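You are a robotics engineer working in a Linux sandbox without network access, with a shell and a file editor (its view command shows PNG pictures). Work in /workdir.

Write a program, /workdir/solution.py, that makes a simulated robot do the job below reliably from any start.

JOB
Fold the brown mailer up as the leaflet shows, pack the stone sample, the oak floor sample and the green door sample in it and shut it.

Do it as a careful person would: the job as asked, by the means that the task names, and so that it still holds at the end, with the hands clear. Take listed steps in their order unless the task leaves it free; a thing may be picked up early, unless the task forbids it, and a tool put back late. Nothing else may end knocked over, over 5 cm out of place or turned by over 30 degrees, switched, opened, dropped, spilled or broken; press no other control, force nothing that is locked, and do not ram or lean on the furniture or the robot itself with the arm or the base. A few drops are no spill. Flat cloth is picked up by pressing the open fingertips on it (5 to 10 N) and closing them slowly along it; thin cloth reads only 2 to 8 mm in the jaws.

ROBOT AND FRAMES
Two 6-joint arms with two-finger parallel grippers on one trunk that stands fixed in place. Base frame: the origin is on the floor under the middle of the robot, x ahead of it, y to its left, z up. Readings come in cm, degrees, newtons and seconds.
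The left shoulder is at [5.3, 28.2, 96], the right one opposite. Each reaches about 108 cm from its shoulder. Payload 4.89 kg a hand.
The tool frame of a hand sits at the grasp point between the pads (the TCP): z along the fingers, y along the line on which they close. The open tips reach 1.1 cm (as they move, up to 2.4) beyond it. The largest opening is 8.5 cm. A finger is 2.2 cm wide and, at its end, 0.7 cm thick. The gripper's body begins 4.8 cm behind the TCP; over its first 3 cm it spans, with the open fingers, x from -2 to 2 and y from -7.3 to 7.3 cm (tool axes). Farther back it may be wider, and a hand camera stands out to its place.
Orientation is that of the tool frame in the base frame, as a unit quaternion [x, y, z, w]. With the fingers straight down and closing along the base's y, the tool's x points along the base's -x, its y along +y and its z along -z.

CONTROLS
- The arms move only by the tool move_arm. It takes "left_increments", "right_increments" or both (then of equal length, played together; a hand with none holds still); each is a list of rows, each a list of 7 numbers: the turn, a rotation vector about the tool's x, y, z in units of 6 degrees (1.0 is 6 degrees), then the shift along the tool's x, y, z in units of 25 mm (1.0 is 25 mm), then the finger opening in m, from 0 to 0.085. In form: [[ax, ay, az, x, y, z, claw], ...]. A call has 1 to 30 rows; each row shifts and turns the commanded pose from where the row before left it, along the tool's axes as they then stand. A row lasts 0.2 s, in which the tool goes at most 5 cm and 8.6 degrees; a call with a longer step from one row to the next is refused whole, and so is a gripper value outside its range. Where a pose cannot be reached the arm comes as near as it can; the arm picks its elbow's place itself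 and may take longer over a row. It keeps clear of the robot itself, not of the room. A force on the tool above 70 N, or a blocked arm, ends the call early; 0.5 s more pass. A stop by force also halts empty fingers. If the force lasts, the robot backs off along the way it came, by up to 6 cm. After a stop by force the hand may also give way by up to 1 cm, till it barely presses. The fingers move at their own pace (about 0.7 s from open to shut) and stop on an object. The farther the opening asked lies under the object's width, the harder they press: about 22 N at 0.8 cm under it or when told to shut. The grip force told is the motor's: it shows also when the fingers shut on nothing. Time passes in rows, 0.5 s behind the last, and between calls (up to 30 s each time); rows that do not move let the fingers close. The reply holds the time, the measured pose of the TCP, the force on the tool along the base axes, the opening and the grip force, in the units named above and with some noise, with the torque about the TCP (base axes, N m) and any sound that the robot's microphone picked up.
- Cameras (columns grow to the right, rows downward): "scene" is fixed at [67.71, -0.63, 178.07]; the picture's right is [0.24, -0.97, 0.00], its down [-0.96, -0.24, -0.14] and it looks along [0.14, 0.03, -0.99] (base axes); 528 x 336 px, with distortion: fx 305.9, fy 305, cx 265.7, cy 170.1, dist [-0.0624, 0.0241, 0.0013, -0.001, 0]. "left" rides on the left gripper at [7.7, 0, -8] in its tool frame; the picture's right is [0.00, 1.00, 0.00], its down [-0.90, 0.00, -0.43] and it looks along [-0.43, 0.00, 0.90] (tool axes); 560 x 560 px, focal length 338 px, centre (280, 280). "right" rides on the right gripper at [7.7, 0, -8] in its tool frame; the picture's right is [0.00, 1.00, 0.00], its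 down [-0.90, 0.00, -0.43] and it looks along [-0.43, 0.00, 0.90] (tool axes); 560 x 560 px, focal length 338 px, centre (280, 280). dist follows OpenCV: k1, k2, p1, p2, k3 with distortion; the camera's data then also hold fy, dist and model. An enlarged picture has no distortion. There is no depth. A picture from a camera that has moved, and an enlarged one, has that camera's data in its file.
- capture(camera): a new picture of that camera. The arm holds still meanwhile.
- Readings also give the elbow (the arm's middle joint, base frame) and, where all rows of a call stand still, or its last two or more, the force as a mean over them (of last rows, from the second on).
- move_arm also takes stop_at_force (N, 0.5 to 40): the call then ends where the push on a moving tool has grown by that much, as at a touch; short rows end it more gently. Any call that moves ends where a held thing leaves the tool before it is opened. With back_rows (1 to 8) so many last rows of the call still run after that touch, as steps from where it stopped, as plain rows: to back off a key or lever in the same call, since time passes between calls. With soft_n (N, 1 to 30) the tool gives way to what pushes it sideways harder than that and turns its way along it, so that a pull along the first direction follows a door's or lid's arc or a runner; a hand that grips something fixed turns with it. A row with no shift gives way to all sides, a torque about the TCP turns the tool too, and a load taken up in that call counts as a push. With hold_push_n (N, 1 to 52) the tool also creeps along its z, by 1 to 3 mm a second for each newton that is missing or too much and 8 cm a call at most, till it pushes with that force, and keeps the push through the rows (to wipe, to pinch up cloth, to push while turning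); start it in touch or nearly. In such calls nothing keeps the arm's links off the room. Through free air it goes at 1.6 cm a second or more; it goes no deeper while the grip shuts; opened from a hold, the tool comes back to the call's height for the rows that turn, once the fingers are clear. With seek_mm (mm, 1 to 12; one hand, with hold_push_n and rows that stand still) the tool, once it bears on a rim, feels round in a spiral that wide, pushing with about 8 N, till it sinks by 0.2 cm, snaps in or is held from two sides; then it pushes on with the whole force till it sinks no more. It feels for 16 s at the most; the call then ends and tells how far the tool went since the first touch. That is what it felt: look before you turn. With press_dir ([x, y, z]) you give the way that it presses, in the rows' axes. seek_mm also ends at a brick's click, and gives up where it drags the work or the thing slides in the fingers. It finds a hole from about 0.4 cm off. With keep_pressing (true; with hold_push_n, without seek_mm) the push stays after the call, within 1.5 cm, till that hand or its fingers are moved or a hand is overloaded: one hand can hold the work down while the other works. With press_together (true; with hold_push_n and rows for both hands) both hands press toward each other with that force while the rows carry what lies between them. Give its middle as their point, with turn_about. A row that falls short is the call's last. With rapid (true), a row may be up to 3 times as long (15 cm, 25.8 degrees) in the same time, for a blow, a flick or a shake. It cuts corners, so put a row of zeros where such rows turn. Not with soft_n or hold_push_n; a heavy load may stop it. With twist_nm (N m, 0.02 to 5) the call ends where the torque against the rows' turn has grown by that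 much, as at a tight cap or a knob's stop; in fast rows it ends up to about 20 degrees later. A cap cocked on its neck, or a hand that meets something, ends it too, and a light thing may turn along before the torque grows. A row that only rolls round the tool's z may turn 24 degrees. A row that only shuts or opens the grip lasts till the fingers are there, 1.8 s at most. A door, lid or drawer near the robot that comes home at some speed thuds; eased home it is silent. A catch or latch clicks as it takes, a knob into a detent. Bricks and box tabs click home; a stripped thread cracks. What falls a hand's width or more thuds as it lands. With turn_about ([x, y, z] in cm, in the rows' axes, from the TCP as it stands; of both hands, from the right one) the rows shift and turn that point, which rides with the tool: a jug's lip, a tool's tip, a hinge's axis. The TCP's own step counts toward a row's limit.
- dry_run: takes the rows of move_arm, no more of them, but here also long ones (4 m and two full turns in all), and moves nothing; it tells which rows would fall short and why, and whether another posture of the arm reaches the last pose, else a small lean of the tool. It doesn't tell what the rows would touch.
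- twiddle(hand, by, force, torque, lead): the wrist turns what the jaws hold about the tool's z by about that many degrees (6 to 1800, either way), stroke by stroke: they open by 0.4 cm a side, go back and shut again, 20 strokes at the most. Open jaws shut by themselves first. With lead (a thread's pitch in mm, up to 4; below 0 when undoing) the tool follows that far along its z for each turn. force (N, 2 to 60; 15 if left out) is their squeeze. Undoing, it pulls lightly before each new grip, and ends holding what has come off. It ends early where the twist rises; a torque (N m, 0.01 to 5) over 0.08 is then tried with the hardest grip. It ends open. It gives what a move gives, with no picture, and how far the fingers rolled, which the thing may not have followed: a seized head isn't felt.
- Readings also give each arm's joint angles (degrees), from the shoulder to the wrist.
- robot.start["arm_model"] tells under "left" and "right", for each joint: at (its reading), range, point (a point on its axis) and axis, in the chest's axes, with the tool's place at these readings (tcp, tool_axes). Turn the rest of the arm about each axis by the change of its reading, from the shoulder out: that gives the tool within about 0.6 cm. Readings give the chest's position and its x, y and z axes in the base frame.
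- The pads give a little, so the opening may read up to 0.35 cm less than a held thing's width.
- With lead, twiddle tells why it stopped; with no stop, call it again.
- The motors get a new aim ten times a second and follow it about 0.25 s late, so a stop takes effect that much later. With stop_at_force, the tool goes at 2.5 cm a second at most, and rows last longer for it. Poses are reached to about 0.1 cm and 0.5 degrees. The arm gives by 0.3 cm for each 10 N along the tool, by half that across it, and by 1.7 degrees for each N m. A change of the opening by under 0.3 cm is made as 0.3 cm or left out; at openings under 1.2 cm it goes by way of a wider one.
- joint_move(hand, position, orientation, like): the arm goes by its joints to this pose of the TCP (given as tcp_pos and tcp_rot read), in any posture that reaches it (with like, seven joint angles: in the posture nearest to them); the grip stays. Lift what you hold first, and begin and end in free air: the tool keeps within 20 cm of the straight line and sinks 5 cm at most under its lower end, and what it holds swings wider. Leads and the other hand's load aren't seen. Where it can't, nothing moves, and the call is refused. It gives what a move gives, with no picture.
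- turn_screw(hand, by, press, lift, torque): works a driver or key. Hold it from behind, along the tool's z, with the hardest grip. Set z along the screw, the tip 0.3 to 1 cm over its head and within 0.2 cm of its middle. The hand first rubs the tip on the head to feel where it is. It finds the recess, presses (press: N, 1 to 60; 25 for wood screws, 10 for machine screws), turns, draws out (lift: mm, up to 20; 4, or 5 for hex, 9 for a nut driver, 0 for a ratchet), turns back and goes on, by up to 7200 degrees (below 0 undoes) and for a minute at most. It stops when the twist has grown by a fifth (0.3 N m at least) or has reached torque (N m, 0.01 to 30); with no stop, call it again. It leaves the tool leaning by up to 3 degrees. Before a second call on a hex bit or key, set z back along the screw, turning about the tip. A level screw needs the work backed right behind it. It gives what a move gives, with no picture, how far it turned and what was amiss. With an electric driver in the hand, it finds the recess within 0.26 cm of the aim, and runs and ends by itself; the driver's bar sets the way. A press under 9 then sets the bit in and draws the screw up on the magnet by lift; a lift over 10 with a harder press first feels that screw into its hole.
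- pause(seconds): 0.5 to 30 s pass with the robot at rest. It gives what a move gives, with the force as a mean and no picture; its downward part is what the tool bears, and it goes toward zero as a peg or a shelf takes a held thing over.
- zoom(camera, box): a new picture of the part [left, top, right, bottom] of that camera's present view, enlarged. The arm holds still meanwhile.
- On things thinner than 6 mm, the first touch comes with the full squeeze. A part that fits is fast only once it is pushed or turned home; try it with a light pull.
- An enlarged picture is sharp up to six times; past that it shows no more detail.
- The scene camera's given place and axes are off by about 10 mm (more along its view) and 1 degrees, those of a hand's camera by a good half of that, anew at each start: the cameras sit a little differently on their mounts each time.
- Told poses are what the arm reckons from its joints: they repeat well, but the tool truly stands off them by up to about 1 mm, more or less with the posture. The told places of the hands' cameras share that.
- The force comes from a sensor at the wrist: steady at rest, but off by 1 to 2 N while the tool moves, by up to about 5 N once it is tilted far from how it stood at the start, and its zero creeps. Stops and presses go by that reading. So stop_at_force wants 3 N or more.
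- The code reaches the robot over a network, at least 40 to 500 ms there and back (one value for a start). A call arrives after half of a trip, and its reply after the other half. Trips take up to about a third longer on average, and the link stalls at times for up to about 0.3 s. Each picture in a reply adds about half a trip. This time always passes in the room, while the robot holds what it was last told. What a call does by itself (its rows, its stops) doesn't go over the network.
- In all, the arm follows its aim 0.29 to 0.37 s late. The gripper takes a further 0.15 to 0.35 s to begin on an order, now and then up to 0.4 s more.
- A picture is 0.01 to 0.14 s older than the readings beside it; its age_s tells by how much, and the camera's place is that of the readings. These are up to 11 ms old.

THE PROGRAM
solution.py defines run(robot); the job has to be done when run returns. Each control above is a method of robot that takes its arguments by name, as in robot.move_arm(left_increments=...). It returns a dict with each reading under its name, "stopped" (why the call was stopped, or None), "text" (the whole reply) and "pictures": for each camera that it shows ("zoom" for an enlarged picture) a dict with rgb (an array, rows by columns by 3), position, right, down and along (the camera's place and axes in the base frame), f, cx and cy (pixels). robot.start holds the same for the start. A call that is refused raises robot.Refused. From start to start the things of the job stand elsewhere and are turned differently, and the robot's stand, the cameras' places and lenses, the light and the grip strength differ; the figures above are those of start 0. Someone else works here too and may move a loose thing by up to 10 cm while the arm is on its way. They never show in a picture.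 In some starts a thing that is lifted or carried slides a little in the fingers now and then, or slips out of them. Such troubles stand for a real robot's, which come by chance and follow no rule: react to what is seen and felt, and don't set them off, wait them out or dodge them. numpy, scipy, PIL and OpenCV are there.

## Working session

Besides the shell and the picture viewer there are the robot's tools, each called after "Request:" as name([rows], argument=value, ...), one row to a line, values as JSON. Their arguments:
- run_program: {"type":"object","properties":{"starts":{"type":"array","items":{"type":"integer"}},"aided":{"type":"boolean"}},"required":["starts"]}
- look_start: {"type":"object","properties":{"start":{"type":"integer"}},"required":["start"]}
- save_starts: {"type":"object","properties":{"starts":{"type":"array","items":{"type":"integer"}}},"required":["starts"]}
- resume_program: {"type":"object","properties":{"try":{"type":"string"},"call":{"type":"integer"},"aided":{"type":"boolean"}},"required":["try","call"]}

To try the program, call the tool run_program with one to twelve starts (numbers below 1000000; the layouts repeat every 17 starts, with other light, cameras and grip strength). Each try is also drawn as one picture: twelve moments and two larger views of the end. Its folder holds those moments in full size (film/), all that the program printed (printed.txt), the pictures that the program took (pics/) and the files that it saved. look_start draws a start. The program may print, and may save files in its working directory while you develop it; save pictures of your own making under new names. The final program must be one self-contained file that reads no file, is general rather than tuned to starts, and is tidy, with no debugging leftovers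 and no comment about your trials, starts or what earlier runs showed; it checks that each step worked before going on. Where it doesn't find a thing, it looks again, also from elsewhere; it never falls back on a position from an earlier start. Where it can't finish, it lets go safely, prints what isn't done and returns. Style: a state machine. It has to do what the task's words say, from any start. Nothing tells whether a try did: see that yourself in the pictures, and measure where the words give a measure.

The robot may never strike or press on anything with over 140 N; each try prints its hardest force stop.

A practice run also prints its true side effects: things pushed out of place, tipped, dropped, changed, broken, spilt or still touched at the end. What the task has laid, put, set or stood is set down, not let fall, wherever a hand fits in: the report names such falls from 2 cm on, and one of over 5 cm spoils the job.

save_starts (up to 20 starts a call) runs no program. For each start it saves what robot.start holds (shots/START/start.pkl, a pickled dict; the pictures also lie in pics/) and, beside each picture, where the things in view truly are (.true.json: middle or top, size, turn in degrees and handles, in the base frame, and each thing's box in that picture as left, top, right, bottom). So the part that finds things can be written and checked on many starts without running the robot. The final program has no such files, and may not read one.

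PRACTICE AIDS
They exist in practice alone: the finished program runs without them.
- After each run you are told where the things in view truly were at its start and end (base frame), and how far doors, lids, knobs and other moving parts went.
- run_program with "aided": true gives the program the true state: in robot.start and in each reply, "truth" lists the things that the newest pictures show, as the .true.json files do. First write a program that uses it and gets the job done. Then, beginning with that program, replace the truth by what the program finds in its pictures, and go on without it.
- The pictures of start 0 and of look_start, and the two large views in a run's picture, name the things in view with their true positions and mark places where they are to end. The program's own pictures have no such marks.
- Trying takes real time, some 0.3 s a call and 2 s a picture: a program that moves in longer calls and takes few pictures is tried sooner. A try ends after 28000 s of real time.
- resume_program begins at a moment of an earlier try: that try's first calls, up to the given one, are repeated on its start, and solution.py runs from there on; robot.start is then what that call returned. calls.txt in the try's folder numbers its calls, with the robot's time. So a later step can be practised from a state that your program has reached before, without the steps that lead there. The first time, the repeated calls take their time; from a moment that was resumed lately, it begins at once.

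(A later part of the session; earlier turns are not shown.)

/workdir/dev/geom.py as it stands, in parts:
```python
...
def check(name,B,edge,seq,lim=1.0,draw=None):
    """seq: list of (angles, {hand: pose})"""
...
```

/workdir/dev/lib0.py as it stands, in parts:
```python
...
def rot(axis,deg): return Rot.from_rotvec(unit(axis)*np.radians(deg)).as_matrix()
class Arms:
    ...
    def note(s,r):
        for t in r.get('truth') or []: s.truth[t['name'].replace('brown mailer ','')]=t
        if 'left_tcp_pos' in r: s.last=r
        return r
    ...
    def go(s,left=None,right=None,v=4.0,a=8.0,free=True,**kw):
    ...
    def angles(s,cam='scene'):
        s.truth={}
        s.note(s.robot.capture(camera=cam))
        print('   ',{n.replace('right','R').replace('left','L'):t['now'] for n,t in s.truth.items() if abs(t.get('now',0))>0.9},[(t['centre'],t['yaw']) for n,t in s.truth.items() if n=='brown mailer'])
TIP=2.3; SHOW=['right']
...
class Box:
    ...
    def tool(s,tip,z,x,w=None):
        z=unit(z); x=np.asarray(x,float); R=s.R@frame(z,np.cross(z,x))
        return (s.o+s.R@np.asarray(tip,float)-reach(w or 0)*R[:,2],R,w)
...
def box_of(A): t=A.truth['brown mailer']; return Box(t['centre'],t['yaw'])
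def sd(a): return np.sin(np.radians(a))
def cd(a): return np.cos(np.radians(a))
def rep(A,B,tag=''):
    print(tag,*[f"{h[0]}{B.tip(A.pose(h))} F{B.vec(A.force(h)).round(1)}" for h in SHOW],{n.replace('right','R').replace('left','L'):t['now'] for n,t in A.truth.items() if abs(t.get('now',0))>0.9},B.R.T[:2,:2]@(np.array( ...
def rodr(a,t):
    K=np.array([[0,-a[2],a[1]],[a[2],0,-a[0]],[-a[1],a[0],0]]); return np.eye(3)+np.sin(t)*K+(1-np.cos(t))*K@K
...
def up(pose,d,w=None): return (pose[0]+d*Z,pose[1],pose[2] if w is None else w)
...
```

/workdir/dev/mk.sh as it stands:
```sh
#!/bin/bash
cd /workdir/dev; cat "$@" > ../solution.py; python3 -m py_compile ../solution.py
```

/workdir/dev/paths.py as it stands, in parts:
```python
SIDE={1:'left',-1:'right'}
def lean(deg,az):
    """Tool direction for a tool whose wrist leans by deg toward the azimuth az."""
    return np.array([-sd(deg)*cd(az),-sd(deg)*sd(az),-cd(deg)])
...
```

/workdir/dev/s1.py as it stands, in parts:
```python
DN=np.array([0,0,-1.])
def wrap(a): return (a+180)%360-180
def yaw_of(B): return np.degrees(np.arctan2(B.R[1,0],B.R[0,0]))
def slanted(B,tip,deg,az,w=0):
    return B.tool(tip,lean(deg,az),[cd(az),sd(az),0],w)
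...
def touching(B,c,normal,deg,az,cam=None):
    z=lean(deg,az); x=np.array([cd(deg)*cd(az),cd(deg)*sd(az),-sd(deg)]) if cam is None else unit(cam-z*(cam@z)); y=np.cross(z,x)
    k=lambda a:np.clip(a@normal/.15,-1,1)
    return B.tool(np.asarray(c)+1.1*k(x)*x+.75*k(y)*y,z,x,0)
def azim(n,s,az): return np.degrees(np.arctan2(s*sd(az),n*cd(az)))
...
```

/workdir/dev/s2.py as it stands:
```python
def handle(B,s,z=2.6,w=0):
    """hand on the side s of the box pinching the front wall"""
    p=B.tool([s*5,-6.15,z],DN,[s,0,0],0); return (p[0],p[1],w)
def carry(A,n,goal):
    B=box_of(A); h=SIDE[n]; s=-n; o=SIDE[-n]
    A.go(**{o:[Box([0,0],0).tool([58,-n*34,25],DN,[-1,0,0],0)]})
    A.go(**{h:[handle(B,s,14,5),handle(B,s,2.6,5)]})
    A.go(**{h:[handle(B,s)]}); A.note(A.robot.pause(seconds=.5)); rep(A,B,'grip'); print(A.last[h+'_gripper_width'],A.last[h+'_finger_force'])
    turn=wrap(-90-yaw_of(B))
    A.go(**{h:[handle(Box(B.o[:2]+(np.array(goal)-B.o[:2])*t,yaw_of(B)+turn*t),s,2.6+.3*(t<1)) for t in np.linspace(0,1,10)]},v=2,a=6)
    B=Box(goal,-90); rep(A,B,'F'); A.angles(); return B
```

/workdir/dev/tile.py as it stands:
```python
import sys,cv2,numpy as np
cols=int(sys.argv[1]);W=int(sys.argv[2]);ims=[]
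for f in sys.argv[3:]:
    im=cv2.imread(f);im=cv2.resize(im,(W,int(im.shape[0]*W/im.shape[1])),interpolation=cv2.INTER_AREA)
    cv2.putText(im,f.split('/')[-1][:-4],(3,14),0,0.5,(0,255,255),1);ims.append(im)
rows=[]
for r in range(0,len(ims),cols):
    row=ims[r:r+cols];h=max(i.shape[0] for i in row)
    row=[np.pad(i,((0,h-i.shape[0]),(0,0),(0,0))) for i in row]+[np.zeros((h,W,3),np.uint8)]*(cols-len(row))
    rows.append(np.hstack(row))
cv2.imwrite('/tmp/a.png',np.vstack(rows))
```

```bash
cd /workdir; cut -c1-260 runs/025_start14/printed.txt | head -16; python3 dev/tile.py 4 400 runs/025_start14/film/*.png
```

```text
    {} [([62.2, 0.2, 74.2], 177.0)]
under l[ 1.02 -4.45  0.95] F[ 7.3 -1.5 35.1] r[12.08 19.89 -1.8 ] F[ 2.5 -2.8  1.6] {'lid': 1.0, 'back wall': 2.0, 'R lid wing': 3.2} [0. 0.]
lift l[ 0.96 -4.46  0.95] F[ 6.6 -0.7 33.4] r[10.95 -3.2  10.55] F[ 1.9 -1.2  3.9] {'lid': 5.2, 'front wall': 1.7, 'back wall': 130.1, 'R lid wing': 8.7} [-0.1  -0.01]
off l[ 0.94 -4.46  0.95] F[ 5.8 -1.  33.1] r[11.4  16.95  7.86] F[ 2.3 -2.2  1.8] {'lid': 1.1, 'front wall': 1.6, 'back wall': 65.6, 'R lid wing': 1.4} [-0.1  -0.01]
again l[ 0.93 -4.46  0.95] F[ 6.4 -0.9 33.7] r[7.49 9.46 2.62] F[ 2.4 -2.6  2. ] {'lid': 1.1, 'front wall': 1.6, 'back wall': 65.6, 'R lid wing': 1.4} [-0.1  -0.01]
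90 l[ 0.92 -4.46  0.95] F[ 6.1 -1.  34. ] r[4.31 7.07 3.58] F[ 2.6 -1.2  2.2] {'front wall': 1.6, 'back wall': 89.6, 'R lid wing': 1.4} [-0.1  -0.01]
132 l[ 0.91 -4.47  0.95] F[ 4.7 -0.7 34.1] r[1.97 3.12 3.85] F[1.1 0.1 2.2] {'lid': 1.0, 'front wall': 1.6, 'back wall': 133.0, 'R lid wing': 1.4} [-0.1  -0.01]
set l[ 0.89 -4.5   0.94] F[ 3.2 -2.3 33.1] r[1.95 2.52 3.27] F[ 3.3 15.  15.2] {'lid': -12.6, 'front wall': 1.6, 'back wall': 143.1, 'tuck flap': -1.8, 'R lid wing': 1.4, 'R back ear': -17.6} [-0.19 -0.11]
set l[ 0.87 -4.54  0.93] F[ 2.9 -4.4 32.8] r[1.96 2.35 3.13] F[ 3.9 15.1 18.3] {'lid': -16.3, 'front wall': 1.6, 'back wall': 145.7, 'tuck flap': -2.4, 'R lid wing': 1.4, 'R back ear': -25.1} [-0.19 -0.11]
off l[ 0.86 -4.54  0.94] F[ 3.7 -3.6 33.4] r[ 5.51 10.73  2.89] F[ 2.3 -3.1  1.9] {'lid': -1.9, 'front wall': 1.6, 'back wall': 80.2, 'tuck flap': -1.3, 'R lid wing': 1.4, 'R back ear': -8.4} [-0.19 -0.11]
    {'front wall': 1.3, 'back wall': 80.1, 'lid': -1.9, 'R lid wing': 1.4, 'tuck flap': -1.3, 'R back ear': -8.4} [([62.4, 0.3, 74.1], 177.0)]
under l[  8.18 -10.99  -1.75] F[-3.3 -1.2 -3.2] r[-2.72  3.01  2.34] F[ 0.5  3.6 32.9] {'back wall': 50.4, 'lid': 139.1, 'R lid wing': -8.2, 'tuck flap': -41.6, 'R outer wall': 1.6, 'L lid wing': -8.2} [-7.68 -6.31]
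lift l[  7.47 -10.13   2.21] F[-3.9 -0.7 -3.3] r[-2.72  3.06  2.26] F[ 0.6  5.4 34.4] {'back wall': 50.4, 'lid': 139.6, 'R lid wing': -9.2, 'tuck flap': -43.3, 'R outer wall': 1.6, 'L lid wing': -9.2} [-7.78 -6.32]
90 l[ 6.11 -7.19  3.75] F[-3.  -1.1 -3.1] r[-2.72  3.07  2.24] F[-0.5  3.8 32.7] {'back wall': 50.4, 'lid': 139.7, 'R lid wing': -9.7, 'tuck flap': -43.7, 'R outer wall': 1.6, 'L lid wing': -9.7} [-7.78 -6.32]
132 l[ 5.29 -4.49  4.  ] F[ 20.1 -44.9 -10.9] r[-3.7   4.3   2.18] F[-16.1  49.   35.8] {'front wall': -1.4, 'back wall': 55.0, 'lid': 139.6, 'R lid wing': -9.7, 'R front ear': 15.8, 'tuck flap': -48.7, 'R outer wall': 2.4, 'L lid wing': -9.7, 'R inner wall': 
set l[ 5.33 -4.43  3.94] F[ 20.  -45.5  -8.8] r[-3.68  4.34  2.15] F[-15.   50.4  36.1] {'front wall': -1.7, 'back wall': 55.0, 'lid': 139.7, 'R lid wing': -9.8, 'R front ear': 16.1, 'tuck flap': -48.5, 'R outer wall': 2.4, 'L lid wing': -9.8, 'R inner wall': 
```

View /tmp/a.png

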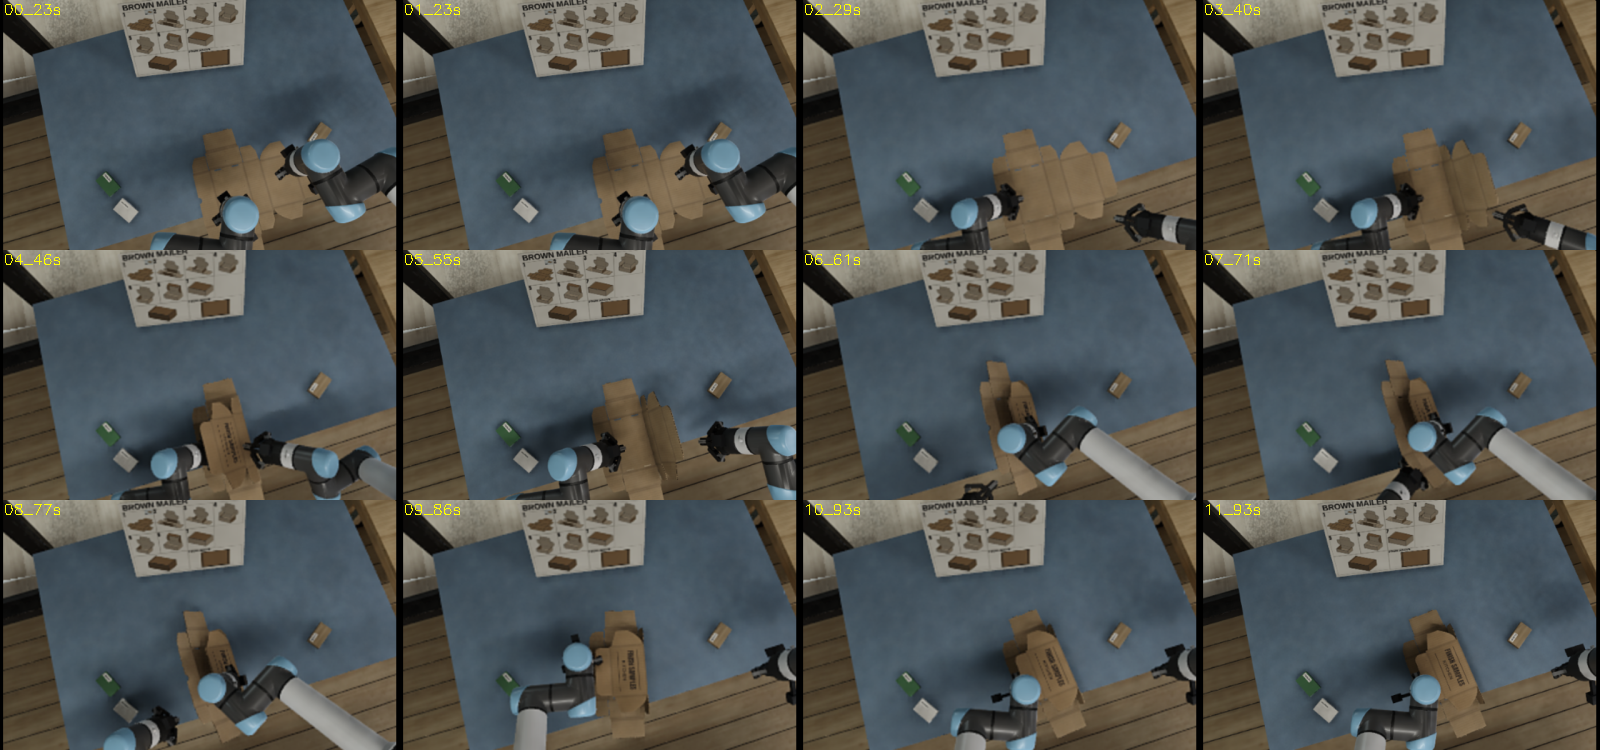

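```bash
cd /workdir/dev; cat > /tmp/pre.py <<'E'
import os; os.chdir('/workdir/dev')
for f in ('lib0.py','paths.py','geom.py','s1.py','s2.py'): exec(open(f).read())
def interp(ps,k=4):
    out=[]
    for a,b in zip(ps,ps[1:]):
        rv=Rot.from_matrix(a[1].T@b[1]).as_rotvec()
        out+=[(a[0]+(b[0]-a[0])*t,a[1]@Rot.from_rotvec(rv*t).as_matrix(),b[2]) for t in np.arange(k)/k]
    return out+[ps[-1]]
E
cat > /tmp/c2.py <<'E'
exec(open('/tmp/pre.py').read())
n=1
for e in (57,67):
  B=Box([e+5.2,0],180)
  for x,y,L,az in ((-2.5,3.2,8,-90),(-2.5,3.2,22,-90),(-2.5,3.2,30,-90),(-2.5,3.2,22,-120),(-2.5,3.2,22,-60),(-2.5,2.5,12,-90)):
    p=slanted(B,[x,y,.4],L,az)
    check(str((e,x,y,L,az)),B,e,[({'back':80},{'right':p})],lim=4,draw=[0] if (e,L,az)==(57,22,-90) else None)
E
python3 /tmp/c2.py | grep -v elbow
```

```text
(57, -2.5, 3.2, 8, -90) {'r.pad-base': (-0.05, 0), 'r.pad-back': (1.75, 0), 'r.pad-lid': (3.91, 0), 'r.link-table': (2.89, 0), 'r.link-base': (2.59, 0), 'r.link-back': (2.15, 0), 'r.link-lid': (2.74, 0), 'r.link-wing-1': (3.93, 0), 'r.body-lid': (0.99, 0), 'r.wrist-tuck': (-0.06, 0)}
(57, -2.5, 3.2, 22, -90) {'r.pad-base': (-0.15, 0), 'r.pad-back': (1.87, 0), 'r.link-table': (2.4, 0), 'r.link-base': (2.1, 0), 'r.link-back': (3.08, 0), 'r.link-lid': (3.89, 0), 'r.body-lid': (3.85, 0), 'r.wrist-tuck': (-0.03, 0)}
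(57, -2.5, 3.2, 30, -90) {'r.pad-base': (-0.09, 0), 'r.pad-back': (1.96, 0), 'r.link-table': (2.06, 0), 'r.link-base': (1.76, 0), 'r.link-back': (3.5, 0), 'r.wrist-lid': (3.52, 0), 'r.wrist-tuck': (0.01, 0)}
(57, -2.5, 3.2, 22, -120) {'r.pad-base': (-0.15, 0), 'r.pad-back': (1.63, 0), 'r.link-table': (2.4, 0), 'r.link-base': (2.1, 0), 'r.link-back': (2.53, 0), 'r.link-lid': (2.76, 0), 'r.link-bear-1': (3.54, 0), 'r.link-wing-1': (2.94, 0), 'r.body-lid': (3.24, 0), 'r.wrist-tuck': (-0.12, 0)}
(57, -2.5, 3.2, 22, -60) {'r.pad-base': (-0.15, 0), 'r.pad-back': (1.63, 0), 'r.link-table': (2.4, 0), 'r.link-base': (2.1, 0), 'r.link-back': (2.53, 0), 'r.link-lid': (2.76, 0), 'r.body-lid': (3.24, 0), 'r.wrist-lid': (2.27, 0), 'r.wrist-tuck': (-0.1, 0), 'r.wrist-wing1': (3.64, 0)}
(57, -2.5, 2.5, 12, -90) {'r.pad-base': (-0.13, 0), 'r.pad-back': (2.47, 0), 'r.link-table': (2.76, 0), 'r.link-base': (2.46, 0), 'r.link-back': (3.14, 0), 'r.link-lid': (3.78, 0), 'r.body-lid': (2.49, 0), 'r.wrist-tuck': (-0.02, 0)}
(67, -2.5, 3.2, 8, -90) {'r.pad-base': (-0.05, 0), 'r.pad-back': (1.75, 0), 'r.pad-lid': (3.91, 0), 'r.link-table': (2.89, 0), 'r.link-base': (2.59, 0), 'r.link-back': (2.15, 0), 'r.link-lid': (2.74, 0), 'r.link-wing-1': (3.93, 0), 'r.body-lid': (0.99, 0), 'r.wrist-tuck': (-0.15, 0)}
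(67, -2.5, 3.2, 22, -90) {'r.pad-base': (-0.15, 0), 'r.pad-back': (1.87, 0), 'r.link-table': (2.4, 0), 'r.link-base': (2.1, 0), 'r.link-back': (3.08, 0), 'r.link-lid': (3.89, 0), 'r.body-lid': (3.85, 0), 'r.wrist-lid': (3.97, 0), 'r.wrist-tuck': (-0.07, 0)}
(67, -2.5, 3.2, 30, -90) {'r.pad-base': (-0.09, 0), 'r.pad-back': (1.96, 0), 'r.link-table': (2.06, 0), 'r.link-base': (1.76, 0), 'r.link-back': (3.5, 0), 'r.wrist-lid': (3.25, 0), 'r.wrist-tuck': (-0.13, 0)}
(67, -2.5, 3.2, 22, -120) {'r.pad-base': (-0.15, 0), 'r.pad-back': (1.63, 0), 'r.link-table': (2.4, 0), 'r.link-base': (2.1, 0), 'r.link-back': (2.53, 0), 'r.link-lid': (2.76, 0), 'r.link-bear-1': (3.54, 0), 'r.link-wing-1': (2.94, 0), 'r.body-lid': (3.24, 0), 'r.wrist-tuck': (-0.02, 0)}
(67, -2.5, 3.2, 22, -60) {'r.pad-base': (-0.15, 0), 'r.pad-back': (1.63, 0), 'r.link-table': (2.4, 0), 'r.link-base': (2.1, 0), 'r.link-back': (2.53, 0), 'r.link-lid': (2.76, 0), 'r.body-lid': (3.24, 0), 'r.wrist-lid': (1.99, 0), 'r.wrist-tuck': (-0.11, 0), 'r.wrist-wing1': (3.18, 0)}
(67, -2.5, 2.5, 12, -90) {'r.pad-base': (-0.13, 0), 'r.pad-back': (2.47, 0), 'r.link-table': (2.76, 0), 'r.link-base': (2.46, 0), 'r.link-back': (3.14, 0), 'r.link-lid': (3.78, 0), 'r.body-lid': (2.49, 0), 'r.wrist-tuck': (-0.11, 0)}
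```

View /tmp/a.png

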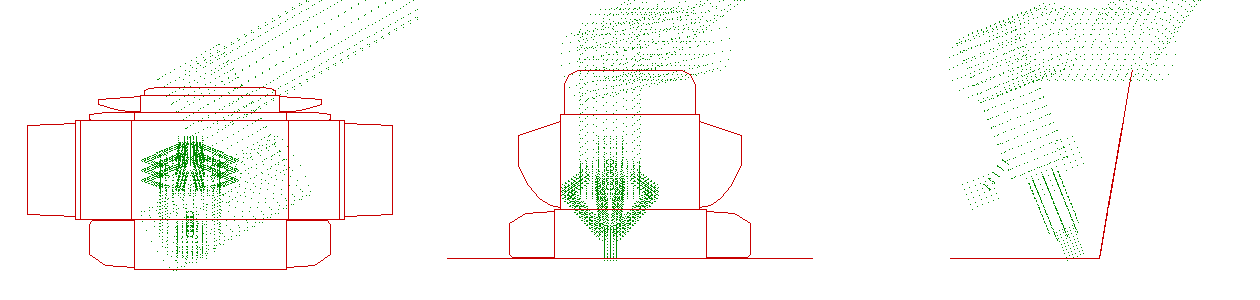

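```bash
cd /workdir; cut -c1-110 runs/025_start14/calls.txt | sed -n 12,28p
cd dev; cat > s2.py <<'E'
def pinch_front(B,x,th,w=0,side=0,r=2.8,lift=0,cam=None):
    """hand whose jaws lie across the front wall at the angle th; side leans the wrist along the wall"""
    u=np.array([0,-cd(th),sd(th)]); s=cam or np.sign(x)
    p=B.tool(np.array([x,-6.15,.15+lift])+r*u,-(cd(side)*u+[sd(side),0,0]),[s,0,0],0); return (p[0],p[1],w)
def shifted(p,d,w=None): return (p[0]+d,p[1],p[2] if w is None else w)
def front_way(B,n):
    P=lambda th,w=0,**k:pinch_front(B,n*7.9,th,w,n*18,**k)
    p=shifted(P(12,4),-.9*Z); q=shifted(p,-5.5*p[1][:,2]); return P,[up(q,9),q,p]
def front(A,n,goal):
    B=box_of(A); h=SIDE[n]; o=SIDE[-n]; P,way=front_way(B,n)
    A.go(**{o:[Box([0,0],0).tool([58,-n*34,25],DN,[-1,0,0],0)],h:[slanted(B,[n*6,-16,12],45,azim(n,-1,75),4)]})
    A.go(**{h:way}); rep(A,B,'at')
    A.go(**{h:[P(12,lift=.1)]}); A.note(A.robot.pause(seconds=.6)); rep(A,B,'grip'); print(A.last[h+'_gripper_width'],A.last[h+'_finger_force'])
    for ths in ((25,40,55),(70,90)):
        A.go(**{h:[P(t,lift=.2) for t in ths]},a=6); rep(A,B,ths[-1]); print(A.last[h+'_gripper_width'],A.last[h+'_finger_force'])
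    turn=wrap(-90-yaw_of(B))
    A.go(**{h:[pinch_front(Box(B.o[:2]+(np.array(goal)-B.o[:2])*t,yaw_of(B)+turn*t),n*7.9,90,0,n*18,lift=.2) for t in np.linspace(0,1,10)[1:]]},v=2,a=6)
    B=Box(goal,-90); rep(A,B,'F'); P,_=front_way(B,n)
    A.go(**{h:[P(110,lift=.2)]*8}); rep(A,B,110)
    A.go(**{h:[P(90,lift=.1),P(62,lift=.1)]+[P(62,4)]*4+[P(62,4,r=9)]}); rep(A,B,'off')
    A.go(**{h:[Box([0,0],0).tool([58,n*30,25],DN,[-1,0,0],0)]})
    A.angles()
E
cat > e4.py <<'E'
def run(robot):
    global SHOW; SHOW=['left']
    A=Arms(robot); A.angles('scene'); edge=57
    front(A,1,[70,0])
E
./mk.sh lib0.py paths.py s1.py s2.py e4.py
cat > /tmp/c2.py <<'E'
exec(open('/tmp/pre.py').read())
for n in (1,-1):
 for e in (55,67):
  B=Box([e+5.2,0],90+90*n); h=SIDE[n]; P,way=front_way(B,n)
  check('in',B,e,[({'back':80},{h:p}) for p in interp([slanted(B,[n*6,-16,12],45,azim(n,-1,75),4)]+way)])
  check('up',B,e,[({'back':80,'front':t},{h:P(t)}) for t in range(12,91,13)])
 B=Box([70,0],-90); P,way=front_way(B,n)
 check('F',B,e,[({'back':80,'front':t},{h:P(t)}) for t in (90,110,62)],lim=2)
E
python3 /tmp/c2.py
```

```text
12 23.1 s capture
13 23.2 s capture
14 27.5 s move_arm
15 28.8 s move_arm
16 30.8 s move_arm
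17 35.2 s move_arm
18 37.3 s pause
19 40.4 s move_arm
20 42.3 s move_arm
21 44.0 s move_arm
22 45.7 s move_arm
23 47.9 s move_arm
24 50.2 s move_arm
25 52.1 s move_arm
26 53.8 s move_arm
27 55.0 s move_arm
28 55.1 s capture
in {}
     left elbow>=125 J4 152..239 J5 12..46 J6 -79..40
up {'l.pad-front': (-0.15, 0), 'l.pad-fear1': (-0.15, 0), 'l.link-front': (0.25, 6), 'l.link-fear1': (0.24, 6)}
     left elbow>=120 J4 165..238 J5 16..98 J6 22..40
in {}
     left elbow>=107 J4 147..224 J5 13..46 J6 -77..45
up {'l.pad-front': (-0.15, 0), 'l.pad-fear1': (-0.15, 0), 'l.link-front': (0.25, 6), 'l.link-fear1': (0.24, 6)}
     left elbow>=104 J4 158..223 J5 17..97 J6 20..45
F {'l.pad-front': (-0.15, 0), 'l.pad-fear1': (-0.15, 0), 'l.link-front': (0.25, 2), 'l.link-fear1': (0.24, 2), 'l.pad-base': (1.91, 1)}
     left elbow>=27 J4 71..140 J5 95..122 J6 120..134
in {}
     right elbow>=125 J4 152..239 J5 12..46 J6 -79..40
up {'r.pad-front': (-0.15, 0), 'r.pad-fear-1': (-0.15, 0), 'r.link-front': (0.25, 6), 'r.link-fear-1': (0.24, 6)}
     right elbow>=120 J4 165..238 J5 16..98 J6 22..40
in {}
     right elbow>=107 J4 147..224 J5 13..46 J6 -77..45
up {'r.pad-front': (-0.15, 0), 'r.pad-fear-1': (-0.15, 0), 'r.link-front': (0.25, 6), 'r.link-fear-1': (0.24, 6)}
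     right elbow>=104 J4 158..223 J5 17..97 J6 20..45
F {'r.pad-front': (-0.15, 0), 'r.pad-fear-1': (-0.15, 0), 'r.link-front': (0.25, 1), 'r.link-fear-1': (0.24, 2), 'r.pad-base': (1.91, 1)}
     right elbow>=27 J4 71..140 J5 95..122 J6 120..134
```

```bash
cd /workdir/dev; sed -i 's/n\*18/n*22/g' s2.py; sed -i 's/\[70,0\]/[67,4]/' e4.py; ./mk.sh lib0.py paths.py s1.py s2.py e4.py
```

```text
(no output)
```

Request:
resume_program(try="025_start14", call=28, aided=true)

```text
start 14: the program ran to its end; ended at 83 s after 12 calls; force stops 0; side effects: none; picture: runs/026_start14/film.png
truly, at the start (base frame, cm): brown mailer middle [88.9, 8.2, 74.1], turned 101.0 degrees; stone sample middle [67.0, 38.3, 74.9], turned 35.0 degrees; brown mailer inside top [88.5, 8.1, 74.3], turned 101.0 degrees; oak floor sample middle [72.9, -37.1, 74.8], turned 125.0 degrees; green door sample middle [77.8, 42.3, 74.8], turned 27.0 degrees; brown mailer left lid wing middle [72.9, -6.3, 74.1], turned to 0.0 degrees (shut 90.0, open 0.0); brown mailer tuck flap middle [62.2, 2.8, 74.1], turned to -0.0 degrees (shut 90.0, open 0.0); brown mailer lid middle [70.8, 4.5, 74.1], turned to -0.0 degrees (shut 90.0, open 0.0); brown mailer right lid wing middle [68.6, 15.3, 74.1], turned to 0.0 degrees (shut 90.0, open 0.0); brown mailer left back ear middle [82.3, -5.7, 74.1], turned to 0.0 degrees (shut 90.0, open 0.0); brown mailer right back ear middle [77.5, 18.3, 74.1], turned to 0.0 degrees (shut 90.0, open 0.0); brown mailer right inner wall middle [85.0, 27.7, 74.1], turned to 0.0 degrees (shut 90.0, open 0.0); brown mailer right wall top middle [85.7, 24.3, 74.1], turned to 0.0 degrees (shut 90.0, open 0.0); brown mailer right outer wall middle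 [86.3, 20.9, 74.1], turned to 0.0 degrees (shut 90.0, open 0.0); brown mailer back wall middle [79.8, 6.3, 74.1], turned to -0.0 degrees (shut 90.0, open 0.0); brown mailer left inner wall middle [92.8, -11.4, 74.1], turned to 0.0 degrees (shut 90.0, open 0.0)
truly, at the end (base frame, cm): brown mailer middle [67.0, 4.0, 74.1], turned -90.0 degrees; stone sample middle [67.0, 38.3, 74.9], turned 35.0 degrees; brown mailer inside top [67.4, 4.0, 74.3], turned -90.0 degrees; oak floor sample middle [72.9, -37.1, 74.8], turned 125.0 degrees; green door sample middle [77.8, 42.3, 74.8], turned 27.0 degrees; brown mailer left front ear middle [59.2, 16.2, 76.7], turned to 0.1 degrees (shut 90.0, open 0.0); brown mailer left lid wing middle [76.9, 15.0, 85.9], turned to 0.1 degrees (shut 90.0, open 0.0); brown mailer left inner wall middle [67.0, 23.9, 74.2], turned to -0.0 degrees (shut 90.0, open 0.0); brown mailer left wall top middle [67.0, 20.5, 74.2], turned to -0.0 degrees (shut 90.0, open 0.0); brown mailer left outer wall middle [67.0, 17.0, 74.2], turned to 0.1 degrees (shut 90.0, open 0.0); brown mailer left back ear middle [74.4, 16.2, 76.9], turned to -8.4 degrees (shut 90.0, open 0.0); brown mailer right inner wall middle [66.9, -15.9, 74.2], turned to 0.0 degrees (shut 90.0, open 0.0); brown mailer tuck flap middle [79.8, 4.0, 94.1], turned to -1.3 degrees (shut 90.0, open 0.0); brown mailer right front ear middle [59.2, -8.3, 76.7], turned to 0.2 degrees (shut 90.0, open 0.0); brown mailer right wall top middle [66.9, -12.5, 74.2], turned to 0.0 degrees (shut 90.0, open 0.0); brown mailer lid middle [76.9, 4.0, 85.8], turned to -1.7 degrees (shut 90.0, open 0.0)
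truly, parts that move: brown mailer left lid wing turns from 90 (shut) to 0 (open) degrees: 0 at the start, 0 to 0.1 on the way, 0.1 at the end; brown mailer tuck flap turns from 90 (shut) to 0 (open) degrees: -0 at the start, -2.4 to -0 on the way, -1.3 at the end; brown mailer lid turns from 90 (shut) to 0 (open) degrees: -0 at the start, -16.3 to 5.2 on the way, -1.7 at the end; brown mailer right lid wing turns from 90 (shut) to 0 (open) degrees: 0 at the start, 0 to 8.7 on the way, 1.4 at the end; brown mailer left back ear turns from 90 (shut) to 0 (open) degrees: 0 at the start, -8.4 to 0.1 on the way, -8.4 at the end; brown mailer right back ear turns from 90 (shut) to 0 (open) degrees: 0 at the start, -25.1 to 0.1 on the way, -8.4 at the end; brown mailer right inner wall turns from 90 (shut) to 0 (open) degrees: 0 at the start, 0 to 0 on the way, 0 at the end; brown mailer right wall top turns from 90 (shut) to 0 (open) degrees: 0 at the start, 0 to 0 on the way, 0 at the end
    {'front wall': 1.3, 'back wall': 80.1, 'lid': -1.9, 'R lid wing': 1.4, 'tuck flap': -1.3, 'R back ear': -8.4} [([62.4, 0.3, 74.1], 177.0)]
at l[ 7.93 -8.82 -0.17] F[-4.5 -1.4 -2.9] {'front wall': 1.3, 'back wall': 80.1, 'lid': -1.9, 'R lid wing': 1.4, 'tuck flap': -1.3, 'R back ear': -8.4} [0. 0.]
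grip l[ 7.92 -8.85  0.86] F[-5.1  0.1 -2.2] {'front wall': 10.6, 'back wall': 77.9, 'lid': -1.9, 'R lid wing': 1.4, 'tuck flap': -1.3, 'R back ear': -8.4} [ 0.01 -0.1 ]
0.29 34.7
55 l[ 7.91 -7.75  2.71] F[-2.3 -0.9 -0.8] {'front wall': 52.6, 'back wall': 75.0, 'lid': -1.8, 'R lid wing': 1.4, 'tuck flap': -1.3, 'R back ear': -8.4} [ 0.01 -0.1 ]
0.29 34.6
90 l[ 7.92 -6.09  3.11] F[-1.1 -0.4  0.6] {'front wall': 89.1, 'back wall': 73.9, 'lid': -1.7, 'R lid wing': 1.4, 'tuck flap': -1.3, 'R back ear': -8.4} [0. 0.]
0.31 35.4
F l[ 7.87 -6.12  3.14] F[ 1.2 -1.   2.2] {'front wall': 88.9, 'back wall': 72.8, 'lid': -1.7, 'R lid wing': 1.4, 'tuck flap': -1.3, 'R back ear': -8.4} [0.  0.1]
110 l[ 7.89 -5.19  2.99] F[0.9 0.3 2.8] {'front wall': 108.7, 'back wall': 73.0, 'lid': -1.7, 'R lid wing': 1.4, 'tuck flap': -1.3, 'R back ear': -8.4} [0. 0.]
off l[  7.87 -10.33   8.01] F[1.6 0.2 0.3] {'front wall': 57.8, 'back wall': 72.9, 'lid': -1.7, 'R lid wing': 1.4, 'tuck flap': -1.3, 'R back ear': -8.4} [0. 0.]
    {'L back ear': -8.4, 'tuck flap': -1.3, 'lid': -1.7} [([67.0, 4.0, 74.1], -90.0)]
```

```bash
cd /workdir/dev; cat > s3.py <<'E'
def take_front(A,B,s,rest=62):
    """the hand of side -s takes the front wall"""
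    h=SIDE[s]; P=lambda th,w=0,**k:pinch_front(B,-s*5,th,w,**k)
    A.go(**{h:[P(rest,5,r=14),P(rest,5)]})
    A.go(**{h:[P(rest)]}); A.go(**{h:[P(90,lift=.05)]},a=6); print('grip',A.last[h+'_gripper_width'])
def ear_pose(B,s,f,ph,gap=0,wall=None,r=4.2):
    """finger on the outer face of the ear at side s, end f (+1 back), folded by ph"""
    wall=wall or (78 if f>0 else 90); z=2.0 if f>0 else 2.6
    u=np.array([s*cd(ph),-f*sd(ph),0]); nn=np.array([s*sd(ph),f*cd(ph),0])
    c=np.array([s*9.5,f*(6.15+z*cd(wall)),z])+r*u+(.15+gap)*nn
    L,az=(np.interp(ph,[0,60,170],[35,28,20]),np.interp(ph,[0,60,120,170],[15,-10,-45,-70])) if f>0 else (12,0)
    return touching(B,c,nn,L,azim(s,1,az))
def ear_way(B,s,f):
    p=ear_pose(B,s,f,0,2.5)
    out=[ear_pose(B,s,f,a) for a in (140,110)]+[ear_pose(B,s,f,90,1)]
    return [shifted(p,-10*p[1][:,2]),p],[ear_pose(B,s,f,a) for a in range(0,176,25)],out+[shifted(out[-1],-10*out[-1][1][:,2])]
def ear(A,B,s,f):
    h=SIDE[-s]; way,fold,out=ear_way(B,s,f)
    A.go(**{h:way}); A.go(**{h:fold},v=1.5); rep(A,B,'ear'); A.note(A.robot.pause(seconds=2)); A.go(**{h:out},v=3); A.angles(h)
def flap_hook(B,s,th,gap=0,y=-4.3):
    u=np.array([s*cd(th),0,sd(th)]); nn=np.array([s*sd(th),0,-cd(th)])
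    return touching(B,np.array([s*9.82,y,.15])+5*u+(.15+gap)*nn,nn,np.interp(th,[30,90],[48,40]),azim(s,1,np.interp(th,[30,90],[-80,-45])))
def roll_pose(B,s,x,z,w):
    """upright open hand whose inner finger has its back at x and its tip at z"""
    return B.tool([s*(x+.75+w/2),0,z],DN,[0,-1,0],w)
E
cat > /tmp/c2.py <<'E'
exec(open('/tmp/pre.py').read()); exec(open('s3.py').read())
s=1;e=57
for c in ([67,0],[73.5,0]):
  B=Box(c,-90); hold=pinch_front(B,-5,90)
  for f,nm in ((-1,'fear1'),(1,'bear1')):
    way,fold,out=ear_way(B,s,f)
    for bw in ((73,88) if f>0 else (73,)):
      a={'back':bw,'front':90,'fear1':97*(f>0)}
      check('in',B,e,[(a,{'right':p,'left':hold}) for p in interp(way)])
      check(nm,B,e,[({**a,nm:t},{'right':ear_pose(B,s,f,t,wall=bw if f>0 else 90),'left':hold}) for t in range(0,176,12)],lim=1.5)
      check('out',B,e,[({**a,nm:97},{'right':p,'left':hold}) for p in interp(out[-2:])])
  a={'back':75,'front':90,'fear1':95,'bear1':95}
  check('hook',B,e,[({**a,'outer1':t},{'right':flap_hook(B,s,t),'left':hold}) for t in range(10,95,10)])
  check('roll',B,e,[({**a,'outer1':90,'top1':t/2,'inner1':t/2},{'right':roll_pose(B,s,9.97-.5*sd(t/2)-4.5*sd(t),6.8+4.5*cd(t),5),'left':hold}) for t in range(0,91,15)],lim=2)
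E
python3 /tmp/c2.py | cut -c1-330
```

```text
in {'l.pad-front': (-0.15, 0), 'l.link-front': (0.25, 4)}
     left elbow>=95 J4 132..132 J5 90..90 J6 -68..-68
     right elbow>=111 J4 130..144 J5 78..78 J6 -82..-80
fear1 {'r.pad-fear1': (-0.02, 8), 'r.link-fear1': (-0.15, 14), 'l.pad-front': (-0.15, 0), 'l.link-front': (0.25, 14), 'r.link-front': (-0.13, 13), 'r.pad-front': (0.87, 14)}
     left elbow>=95 J4 132..132 J5 90..90 J6 -68..-68
     right elbow>=97 J4 137..142 J5 78..78 J6 -81..-74
out {'l.pad-front': (-0.15, 0), 'l.link-front': (0.25, 4)}
     left elbow>=95 J4 132..132 J5 90..90 J6 -68..-68
     right elbow>=97 J4 126..138 J5 78..78 J6 -81..-79
in {'l.pad-front': (-0.15, 0), 'l.link-front': (0.25, 4)}
     left elbow>=95 J4 132..132 J5 90..90 J6 -68..-68
     right elbow>=70 J4 103..116 J5 56..57 J6 -113..-109
bear1 {'r.pad-bear1': (-0.15, 0), 'r.pad-outer1': (0.5, 1), 'r.pad-top1': (0.79, 1), 'r.link-bear1': (-0.13, 2), 'l.pad-front': (-0.15, 0), 'l.link-front': (0.25, 14), 'r.pad-inner1': (1.42, 1), 'r.pad-base': (0.8, 9), 'r.link-fear1': (-0.0, 10), 'r.pad-fear1': (1.26, 11), 'r.pad-back': (0.81, 14)}
     left elbow>=95 J4 132..132 J5 90..90 J6 -68..-68
     right elbow>=79 J4 118..164 J5 56..89 J6 -109..-2
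out {'r.pad-outer1': (0.74, 0), 'l.pad-front': (-0.15, 0), 'l.link-front': (0.25, 4)}
     left elbow>=95 J4 132..132 J5 90..90 J6 -68..-68
     right elbow>=104 J4 149..159 J5 68..69 J6 -57..-53
in {'l.pad-front': (-0.15, 0), 'l.link-front': (0.25, 4)}
     left elbow>=95 J4 132..132 J5 90..90 J6 -68..-68
     right elbow>=70 J4 103..116 J5 56..57 J6 -113..-109
bear1 {'r.pad-bear1': (-0.03, 13), 'r.pad-outer1': (0.48, 1), 'r.pad-top1': (0.78, 1), 'r.link-bear1': (-0.03, 1), 'l.pad-front': (-0.15, 0), 'l.link-front': (0.25, 14), 'r.pad-inner1': (1.34, 1), 'r.body-wing1': (0.75, 3), 'r.pad-base': (0.8, 9), 'r.link-fear1': (-0.1, 10), 'r.pad-fear1': (0.75, 11), 'r.pad-back': (0.86, 14), '
     left elbow>=95 J4 132..132 J5 90..90 J6 -68..-68
     right elbow>=81 J4 119..165 J5 56..89 J6 -109..-2
out {'r.pad-outer1': (0.74, 0), 'l.pad-front': (-0.15, 0), 'l.link-front': (0.25, 4)}
     left elbow>=95 J4 132..132 J5 90..90 J6 -68..-68
     right elbow>=104 J4 149..159 J5 68..69 J6 -57..-53
hook {'r.pad-outer1': (-0.15, 1), 'r.pad-top1': (-0.15, 4), 'r.pad-inner1': (-0.13, 3), 'r.link-table': (0.86, 0), 'r.link-outer1': (0.53, 4), 'r.link-top1': (0.17, 6), 'r.link-inner1': (-0.14, 3), 'l.pad-front': (-0.15, 0), 'l.link-front': (0.25, 8), 'r.pad-fear1': (0.48, 8)}
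     left elbow>=95 J4 132..132 J5 90..90 J6 -68..-68
     right elbow>=124 J4 194..225 J5 67..94 J6 -31..3
roll {'r.pad-inner1': (-0.14, 2), 'r.link-inner1': (0.72, 0), 'l.pad-front': (-0.15, 0), 'l.link-front': (0.25, 6), 'r.pad-outer1': (0.95, 6), 'r.pad-top1': (0.95, 6)}
     left elbow>=95 J4 132..132 J5 90..90 J6 -68..-68
     right elbow>=87 J4 121..125 J5 90..90 J6 14..18
in {'l.pad-front': (-0.15, 0), 'l.link-front': (0.25, 0)}
     left elbow>=84 J4 127..127 J5 90..90 J6 -70..-70
     right elbow>=100 J4 126..139 J5 78..78 J6 -83..-81
fear1 {'r.pad-fear1': (-0.02, 8), 'r.link-fear1': (-0.15, 14), 'l.pad-front': (-0.15, 0), 'l.link-front': (0.25, 0), 'r.link-front': (-0.13, 13), 'r.pad-front': (0.87, 14)}
     left elbow>=84 J4 127..127 J5 90..90 J6 -70..-70
     right elbow>=85 J4 131..137 J5 78..78 J6 -82..-75
out {'l.pad-front': (-0.15, 0), 'l.link-front': (0.25, 0)}
     left elbow>=84 J4 127..127 J5 90..90 J6 -70..-70
     right elbow>=85 J4 121..132 J5 78..78 J6 -82..-80
in {'l.pad-front': (-0.15, 0), 'l.link-front': (0.25, 0)}
     left elbow>=84 J4 127..127 J5 90..90 J6 -70..-70
     right elbow>=52 J4 95..107 J5 56..57 J6 -113..-109
bear1 {'r.pad-bear1': (-0.15, 0), 'r.pad-outer1': (0.5, 1), 'r.pad-top1': (0.79, 1), 'r.link-bear1': (-0.13, 2), 'l.pad-front': (-0.15, 0), 'l.link-front': (0.25, 0), 'r.pad-inner1': (1.42, 1), 'r.pad-base': (0.8, 9), 'r.link-fear1': (-0.0, 10), 'r.pad-fear1': (1.26, 11), 'r.pad-back': (0.81, 14)}
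     left elbow>=84 J4 127..127 J5 90..90 J6 -70..-70
     right elbow>=64 J4 110..158 J5 56..89 J6 -109..-4
out {'r.pad-outer1': (0.74, 0), 'l.pad-front': (-0.15, 0), 'l.link-front': (0.25, 0)}
     left elbow>=84 J4 127..127 J5 90..90 J6 -70..-70
     right elbow>=92 J4 144..153 J5 68..69 J6 -57..-54
in {'l.pad-front': (-0.15, 0), 'l.link-front': (0.25, 0)}
     left elbow>=84 J4 127..127 J5 90..90 J6 -70..-70
     right elbow>=52 J4 95..107 J5 56..57 J6 -113..-109
bear1 {'r.pad-bear1': (-0.03, 13), 'r.pad-outer1': (0.48, 1), 'r.pad-top1': (0.78, 1), 'r.link-bear1': (-0.03, 1), 'l.pad-front': (-0.15, 0), 'l.link-front': (0.25, 0), 'r.pad-inner1': (1.34, 1), 'r.body-wing1': (0.75, 3), 'r.pad-base': (0.8, 9), 'r.link-fear1': (-0.1, 10), 'r.pad-fear1': (0.75, 11), 'r.pad-back': (0.86, 14), 'r
     left elbow>=84 J4 127..127 J5 90..90 J6 -70..-70
     right elbow>=65 J4 111..158 J5 56..89 J6 -109..-3
out {'r.pad-outer1': (0.74, 0), 'l.pad-front': (-0.15, 0), 'l.link-front': (0.25, 0)}
     left elbow>=84 J4 127..127 J5 90..90 J6 -70..-70
     right elbow>=92 J4 144..153 J5 68..69 J6 -57..-54
hook {'r.pad-outer1': (-0.15, 1), 'r.pad-top1': (-0.15, 4), 'r.pad-inner1': (-0.13, 3), 'r.link-table': (0.86, 0), 'r.link-outer1': (0.53, 4), 'r.link-top1': (0.17, 6), 'r.link-inner1': (-0.14, 3), 'l.pad-front': (-0.15, 0), 'l.link-front': (0.25, 0), 'r.pad-fear1': (0.48, 8)}
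     left elbow>=84 J4 127..127 J5 90..90 J6 -70..-70
     right elbow>=114 J4 187..217 J5 66..92 J6 -32..2
roll {'r.pad-inner1': (-0.14, 2), 'r.link-inner1': (0.72, 0), 'l.pad-front': (-0.15, 0), 'l.link-front': (0.25, 0), 'r.pad-outer1': (0.95, 6), 'r.pad-top1': (0.95, 6)}
     left elbow>=84 J4 127..127 J5 90..90 J6 -70..-70
     right elbow>=74 J4 116..119 J5 90..90 J6 13..16
```

```bash
cd /workdir/dev; cat > s3.py <<'E'
HX=6.
def take_front(A,B,s,rest=62):
    """the hand of side -s takes the front wall"""
    h=SIDE[s]; P=lambda th,w=0,**k:pinch_front(B,-s*HX,th,w,**k)
    A.go(**{h:[P(rest,5,r=14),P(rest,5)]})
    A.go(**{h:[P(rest)]}); A.go(**{h:[P(90,lift=.05)]},a=6); print('grip',A.last[h+'_gripper_width'])
def ear_pose(B,s,f,ph,gap=0,wall=None,r=4.2):
    """finger on the outer face of the ear at side s, end f (+1 back), folded by ph"""
    wall=wall or (76 if f>0 else 90); z=2.3 if f>0 else 2.6
    u=np.array([s*cd(ph),-f*sd(ph),0]); nn=np.array([s*sd(ph),f*cd(ph),0])
    c=np.array([s*9.5,f*(6.15+z*cd(wall)),z])+r*u+(.15+gap)*nn
    if f<0: return touching(B,c,nn,10,azim(s,1,0),np.array([0,-1.,0]))
    return touching(B,c,nn,np.interp(ph,[0,60,170],[35,28,20]),azim(s,1,np.interp(ph,[0,60,120,170],[15,-10,-45,-70])))
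def ear_way(B,s,f):
    p=ear_pose(B,s,f,0,2.5)
    out=[ear_pose(B,s,f,a) for a in (140,110)]+[ear_pose(B,s,f,90,1)]
    return [shifted(p,-10*p[1][:,2]),p],[ear_pose(B,s,f,a) for a in range(0,176,25)],out+[shifted(out[-1],-10*out[-1][1][:,2])]
def ear(A,B,s,f):
    h=SIDE[-s]; way,fold,out=ear_way(B,s,f)
    A.go(**{h:way}); A.go(**{h:fold},v=1.5); A.note(A.robot.pause(seconds=2)); rep(A,B,'ear'); A.go(**{h:out},v=3); rep(A,B,'out')
def jaw(B,s,x,z,L,w,y=0):
    """hand with its jaws along the box's x whose inner finger has the back of its tip at x, z"""
    d=w/2+.75
    return B.tool([s*(x+d*cd(L)),y,z-d*sd(L)],lean(L,azim(s,1,0)),[0,-1,0],w)
def flap_pose(B,s,th,w=0): return jaw(B,s,9.82+11*cd(th)+.15*sd(th),.15+11*sd(th)-.15*cd(th),np.interp(th,[30,80],[40,0]),w)
def roll_pose(B,s,ps): return jaw(B,s,9.82-.67*sd(ps/2)-4.2*sd(ps)+.15*cd(ps),6.46+.67*cd(ps/2)+4.2*cd(ps)+.15*sd(ps),0,5)
def rolled(B,s,deg):
    p=pinch_front(B,-s*HX,90,lift=.05); Q=rot(B.R[:,1],-s*deg); c=B.o+B.R@[-s*9.82,0,0]
    return (c+Q@(p[0]-c),Q@p[1],0)
def side(A,B,s):
    h,o=SIDE[-s],SIDE[s]; out=jaw(B,s,26,3.5,40,0)
    A.go(**{h:[up(out,12),out],o:[rolled(B,s,0),rolled(B,s,12)]}); rep(A,B,'tilt')
    A.go(**{h:[flap_pose(B,s,22)]},v=2); rep(A,B,'under')
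    A.go(**{h:[flap_pose(B,s,t) for t in (35,50,60)],o:[rolled(B,s,t) for t in (6,0,0)]},v=2)
    A.go(**{h:[flap_pose(B,s,60,5)]*2+[flap_pose(B,s,t,5) for t in (70,80,90)]},v=2); rep(A,B,'up')
    for ps in ((15,30,45),(60,75,90)):
        A.go(**{h:[roll_pose(B,s,t) for t in ps]},v=1); rep(A,B,ps[-1])
    A.go(**{h:[jaw(B,s,5,3.2,0,5)]},v=1); rep(A,B,'down')
    for w,x in ((3.5,8.5),(2,9.2),(0,9.48)):
        r=A.go(**{h:[B.tool([s*x,0,2.6],DN,[0,-1,0],w)]*3},v=1); rep(A,B,w); print(A.last[h+'_gripper_width'],A.last[h+'_finger_force'],[l for l in r['text'].split('\n') if 'sound' in l or 'click' in l])
    A.robot.capture(camera=h)
    A.go(**{h:[B.tool([s*9.48,0,2.6],DN,[0,-1,0],4)]*4}); rep(A,B,'open')
    A.go(**{h:[B.tool([s*9.48,0,12],DN,[0,-1,0],4)]}); A.angles(h)
E
cat > e4.py <<'E'
def run(robot):
    global SHOW; SHOW=['right']
    A=Arms(robot); A.angles('scene'); B=box_of(A)
    A.go(right=[B.tool([8,-8,22],lean(15,-60),[0,-1,0],0)]); A.angles('right')
    take_front(A,B,1)
    ear(A,B,1,1); ear(A,B,1,-1); side(A,B,1)
E
python3 - <<'E'
s=open('lib0.py').read()
s=s.replace("""{n.replace('right','R').replace('left','L'):t['now'] for n,t in A.truth.items() if abs(t.get('now',0))>0.9},B.R""","""brief(A),B.R""")
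s=s.replace("""{n.replace('right','R').replace('left','L'):t['now'] for n,t in s.truth.items() if abs(t.get('now',0))>0.9},[""","""brief(s),[""")
s=s.replace("""def rodr(""","""def brief(A):
    sh=lambda n:''.join(w[0].upper() if w in H else w[:2] for w in n.split())
    return ' '.join(f"{sh(n)}={t['now']:.0f}" for n,t in sorted(A.truth.items()) if abs(t.get('now',0))>2.5)
def rodr(""")
open('lib0.py','w').write(s)
E
./mk.sh lib0.py paths.py s1.py s2.py s3.py e4.py
cat > /tmp/c2.py <<'E'
exec(open('/tmp/pre.py').read()); exec(open('s3.py').read())
s=1;e=57
for c in ([67,4],):
  B=Box(c,-90); hold=pinch_front(B,-HX,90)
  for f,nm in ((1,'bear1'),(-1,'fear1')):
    way,fold,out=ear_way(B,s,f)
    a={'back':76,'front':90,'bear1':97*(f<0)}
    check(nm,B,e,[({**a,nm:t},{'right':ear_pose(B,s,f,t),'left':hold}) for t in range(0,176,12)],lim=1.5)
  a={'back':75,'front':90,'fear1':95,'bear1':95}
  check('hook',B,e,[({**a,'outer1':t},{'right':flap_pose(B,s,t,5*(t>55))}) for t in range(20,95,10)])
  check('roll',B,e,[({**a,'outer1':90,'top1':t/2,'inner1':t/2},{'right':roll_pose(B,s,t),'left':hold}) for t in range(0,91,15)],lim=2)
  check('tilt',B,e,[(a,{'right':jaw(B,s,26,3.5,40,0),'left':rolled(B,s,12)})],lim=2)
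E
python3 /tmp/c2.py | cut -c1-330; cut -c1-50 ../runs/026_start14/calls.txt | tail -2
```

```text
bear1 {'r.pad-bear1': (-0.12, 0), 'r.pad-outer1': (0.79, 1), 'r.pad-top1': (1.01, 1), 'r.link-bear1': (-0.07, 1), 'r.body-wing1': (1.49, 0), 'l.pad-front': (-0.15, 0), 'l.link-front': (0.25, 14), 'r.pad-base': (1.09, 9), 'r.pad-back': (0.82, 14)}
     left elbow>=100 J4 135..135 J5 90..90 J6 -72..-72
     right elbow>=78 J4 120..163 J5 56..90 J6 -105..1
fear1 {'r.pad-fear1': (-0.03, 8), 'r.link-fear1': (-0.15, 14), 'l.pad-front': (-0.15, 0), 'l.link-front': (0.25, 14), 'r.pad-bear1': (0.75, 9), 'r.link-bear1': (0.96, 9), 'r.link-front': (0.02, 14), 'r.pad-front': (0.87, 14)}
     left elbow>=100 J4 135..135 J5 90..90 J6 -72..-72
     right elbow>=91 J4 135..141 J5 80..81 J6 14..20
hook {'r.pad-inner1': (-0.14, 6), 'r.link-inner1': (0.57, 7)}
     right elbow>=86 J4 120..138 J5 50..90 J6 -6..17
roll {'r.pad-inner1': (-0.0, 6), 'r.link-inner1': (0.75, 0), 'l.pad-front': (-0.15, 0), 'l.link-front': (0.25, 6), 'l.link-fear-1': (1.64, 6), 'r.pad-top1': (1.09, 6), 'r.pad-outer1': (1.09, 6)}
     left elbow>=100 J4 135..135 J5 90..90 J6 -72..-72
     right elbow>=82 J4 120..123 J5 90..90 J6 17..21
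tilt {'l.pad-front': (-0.15, 0), 'l.pad-fear-1': (0.97, 0), 'l.link-front': (0.31, 0), 'l.link-fear-1': (0.84, 0)}
     left elbow>=105 J4 140..140 J5 78..78 J6 -77..-77
     right elbow>=105 J4 134..134 J5 51..51 J6 -14..-14
39 83.3 s move_arm
40 83.4 s capture
```

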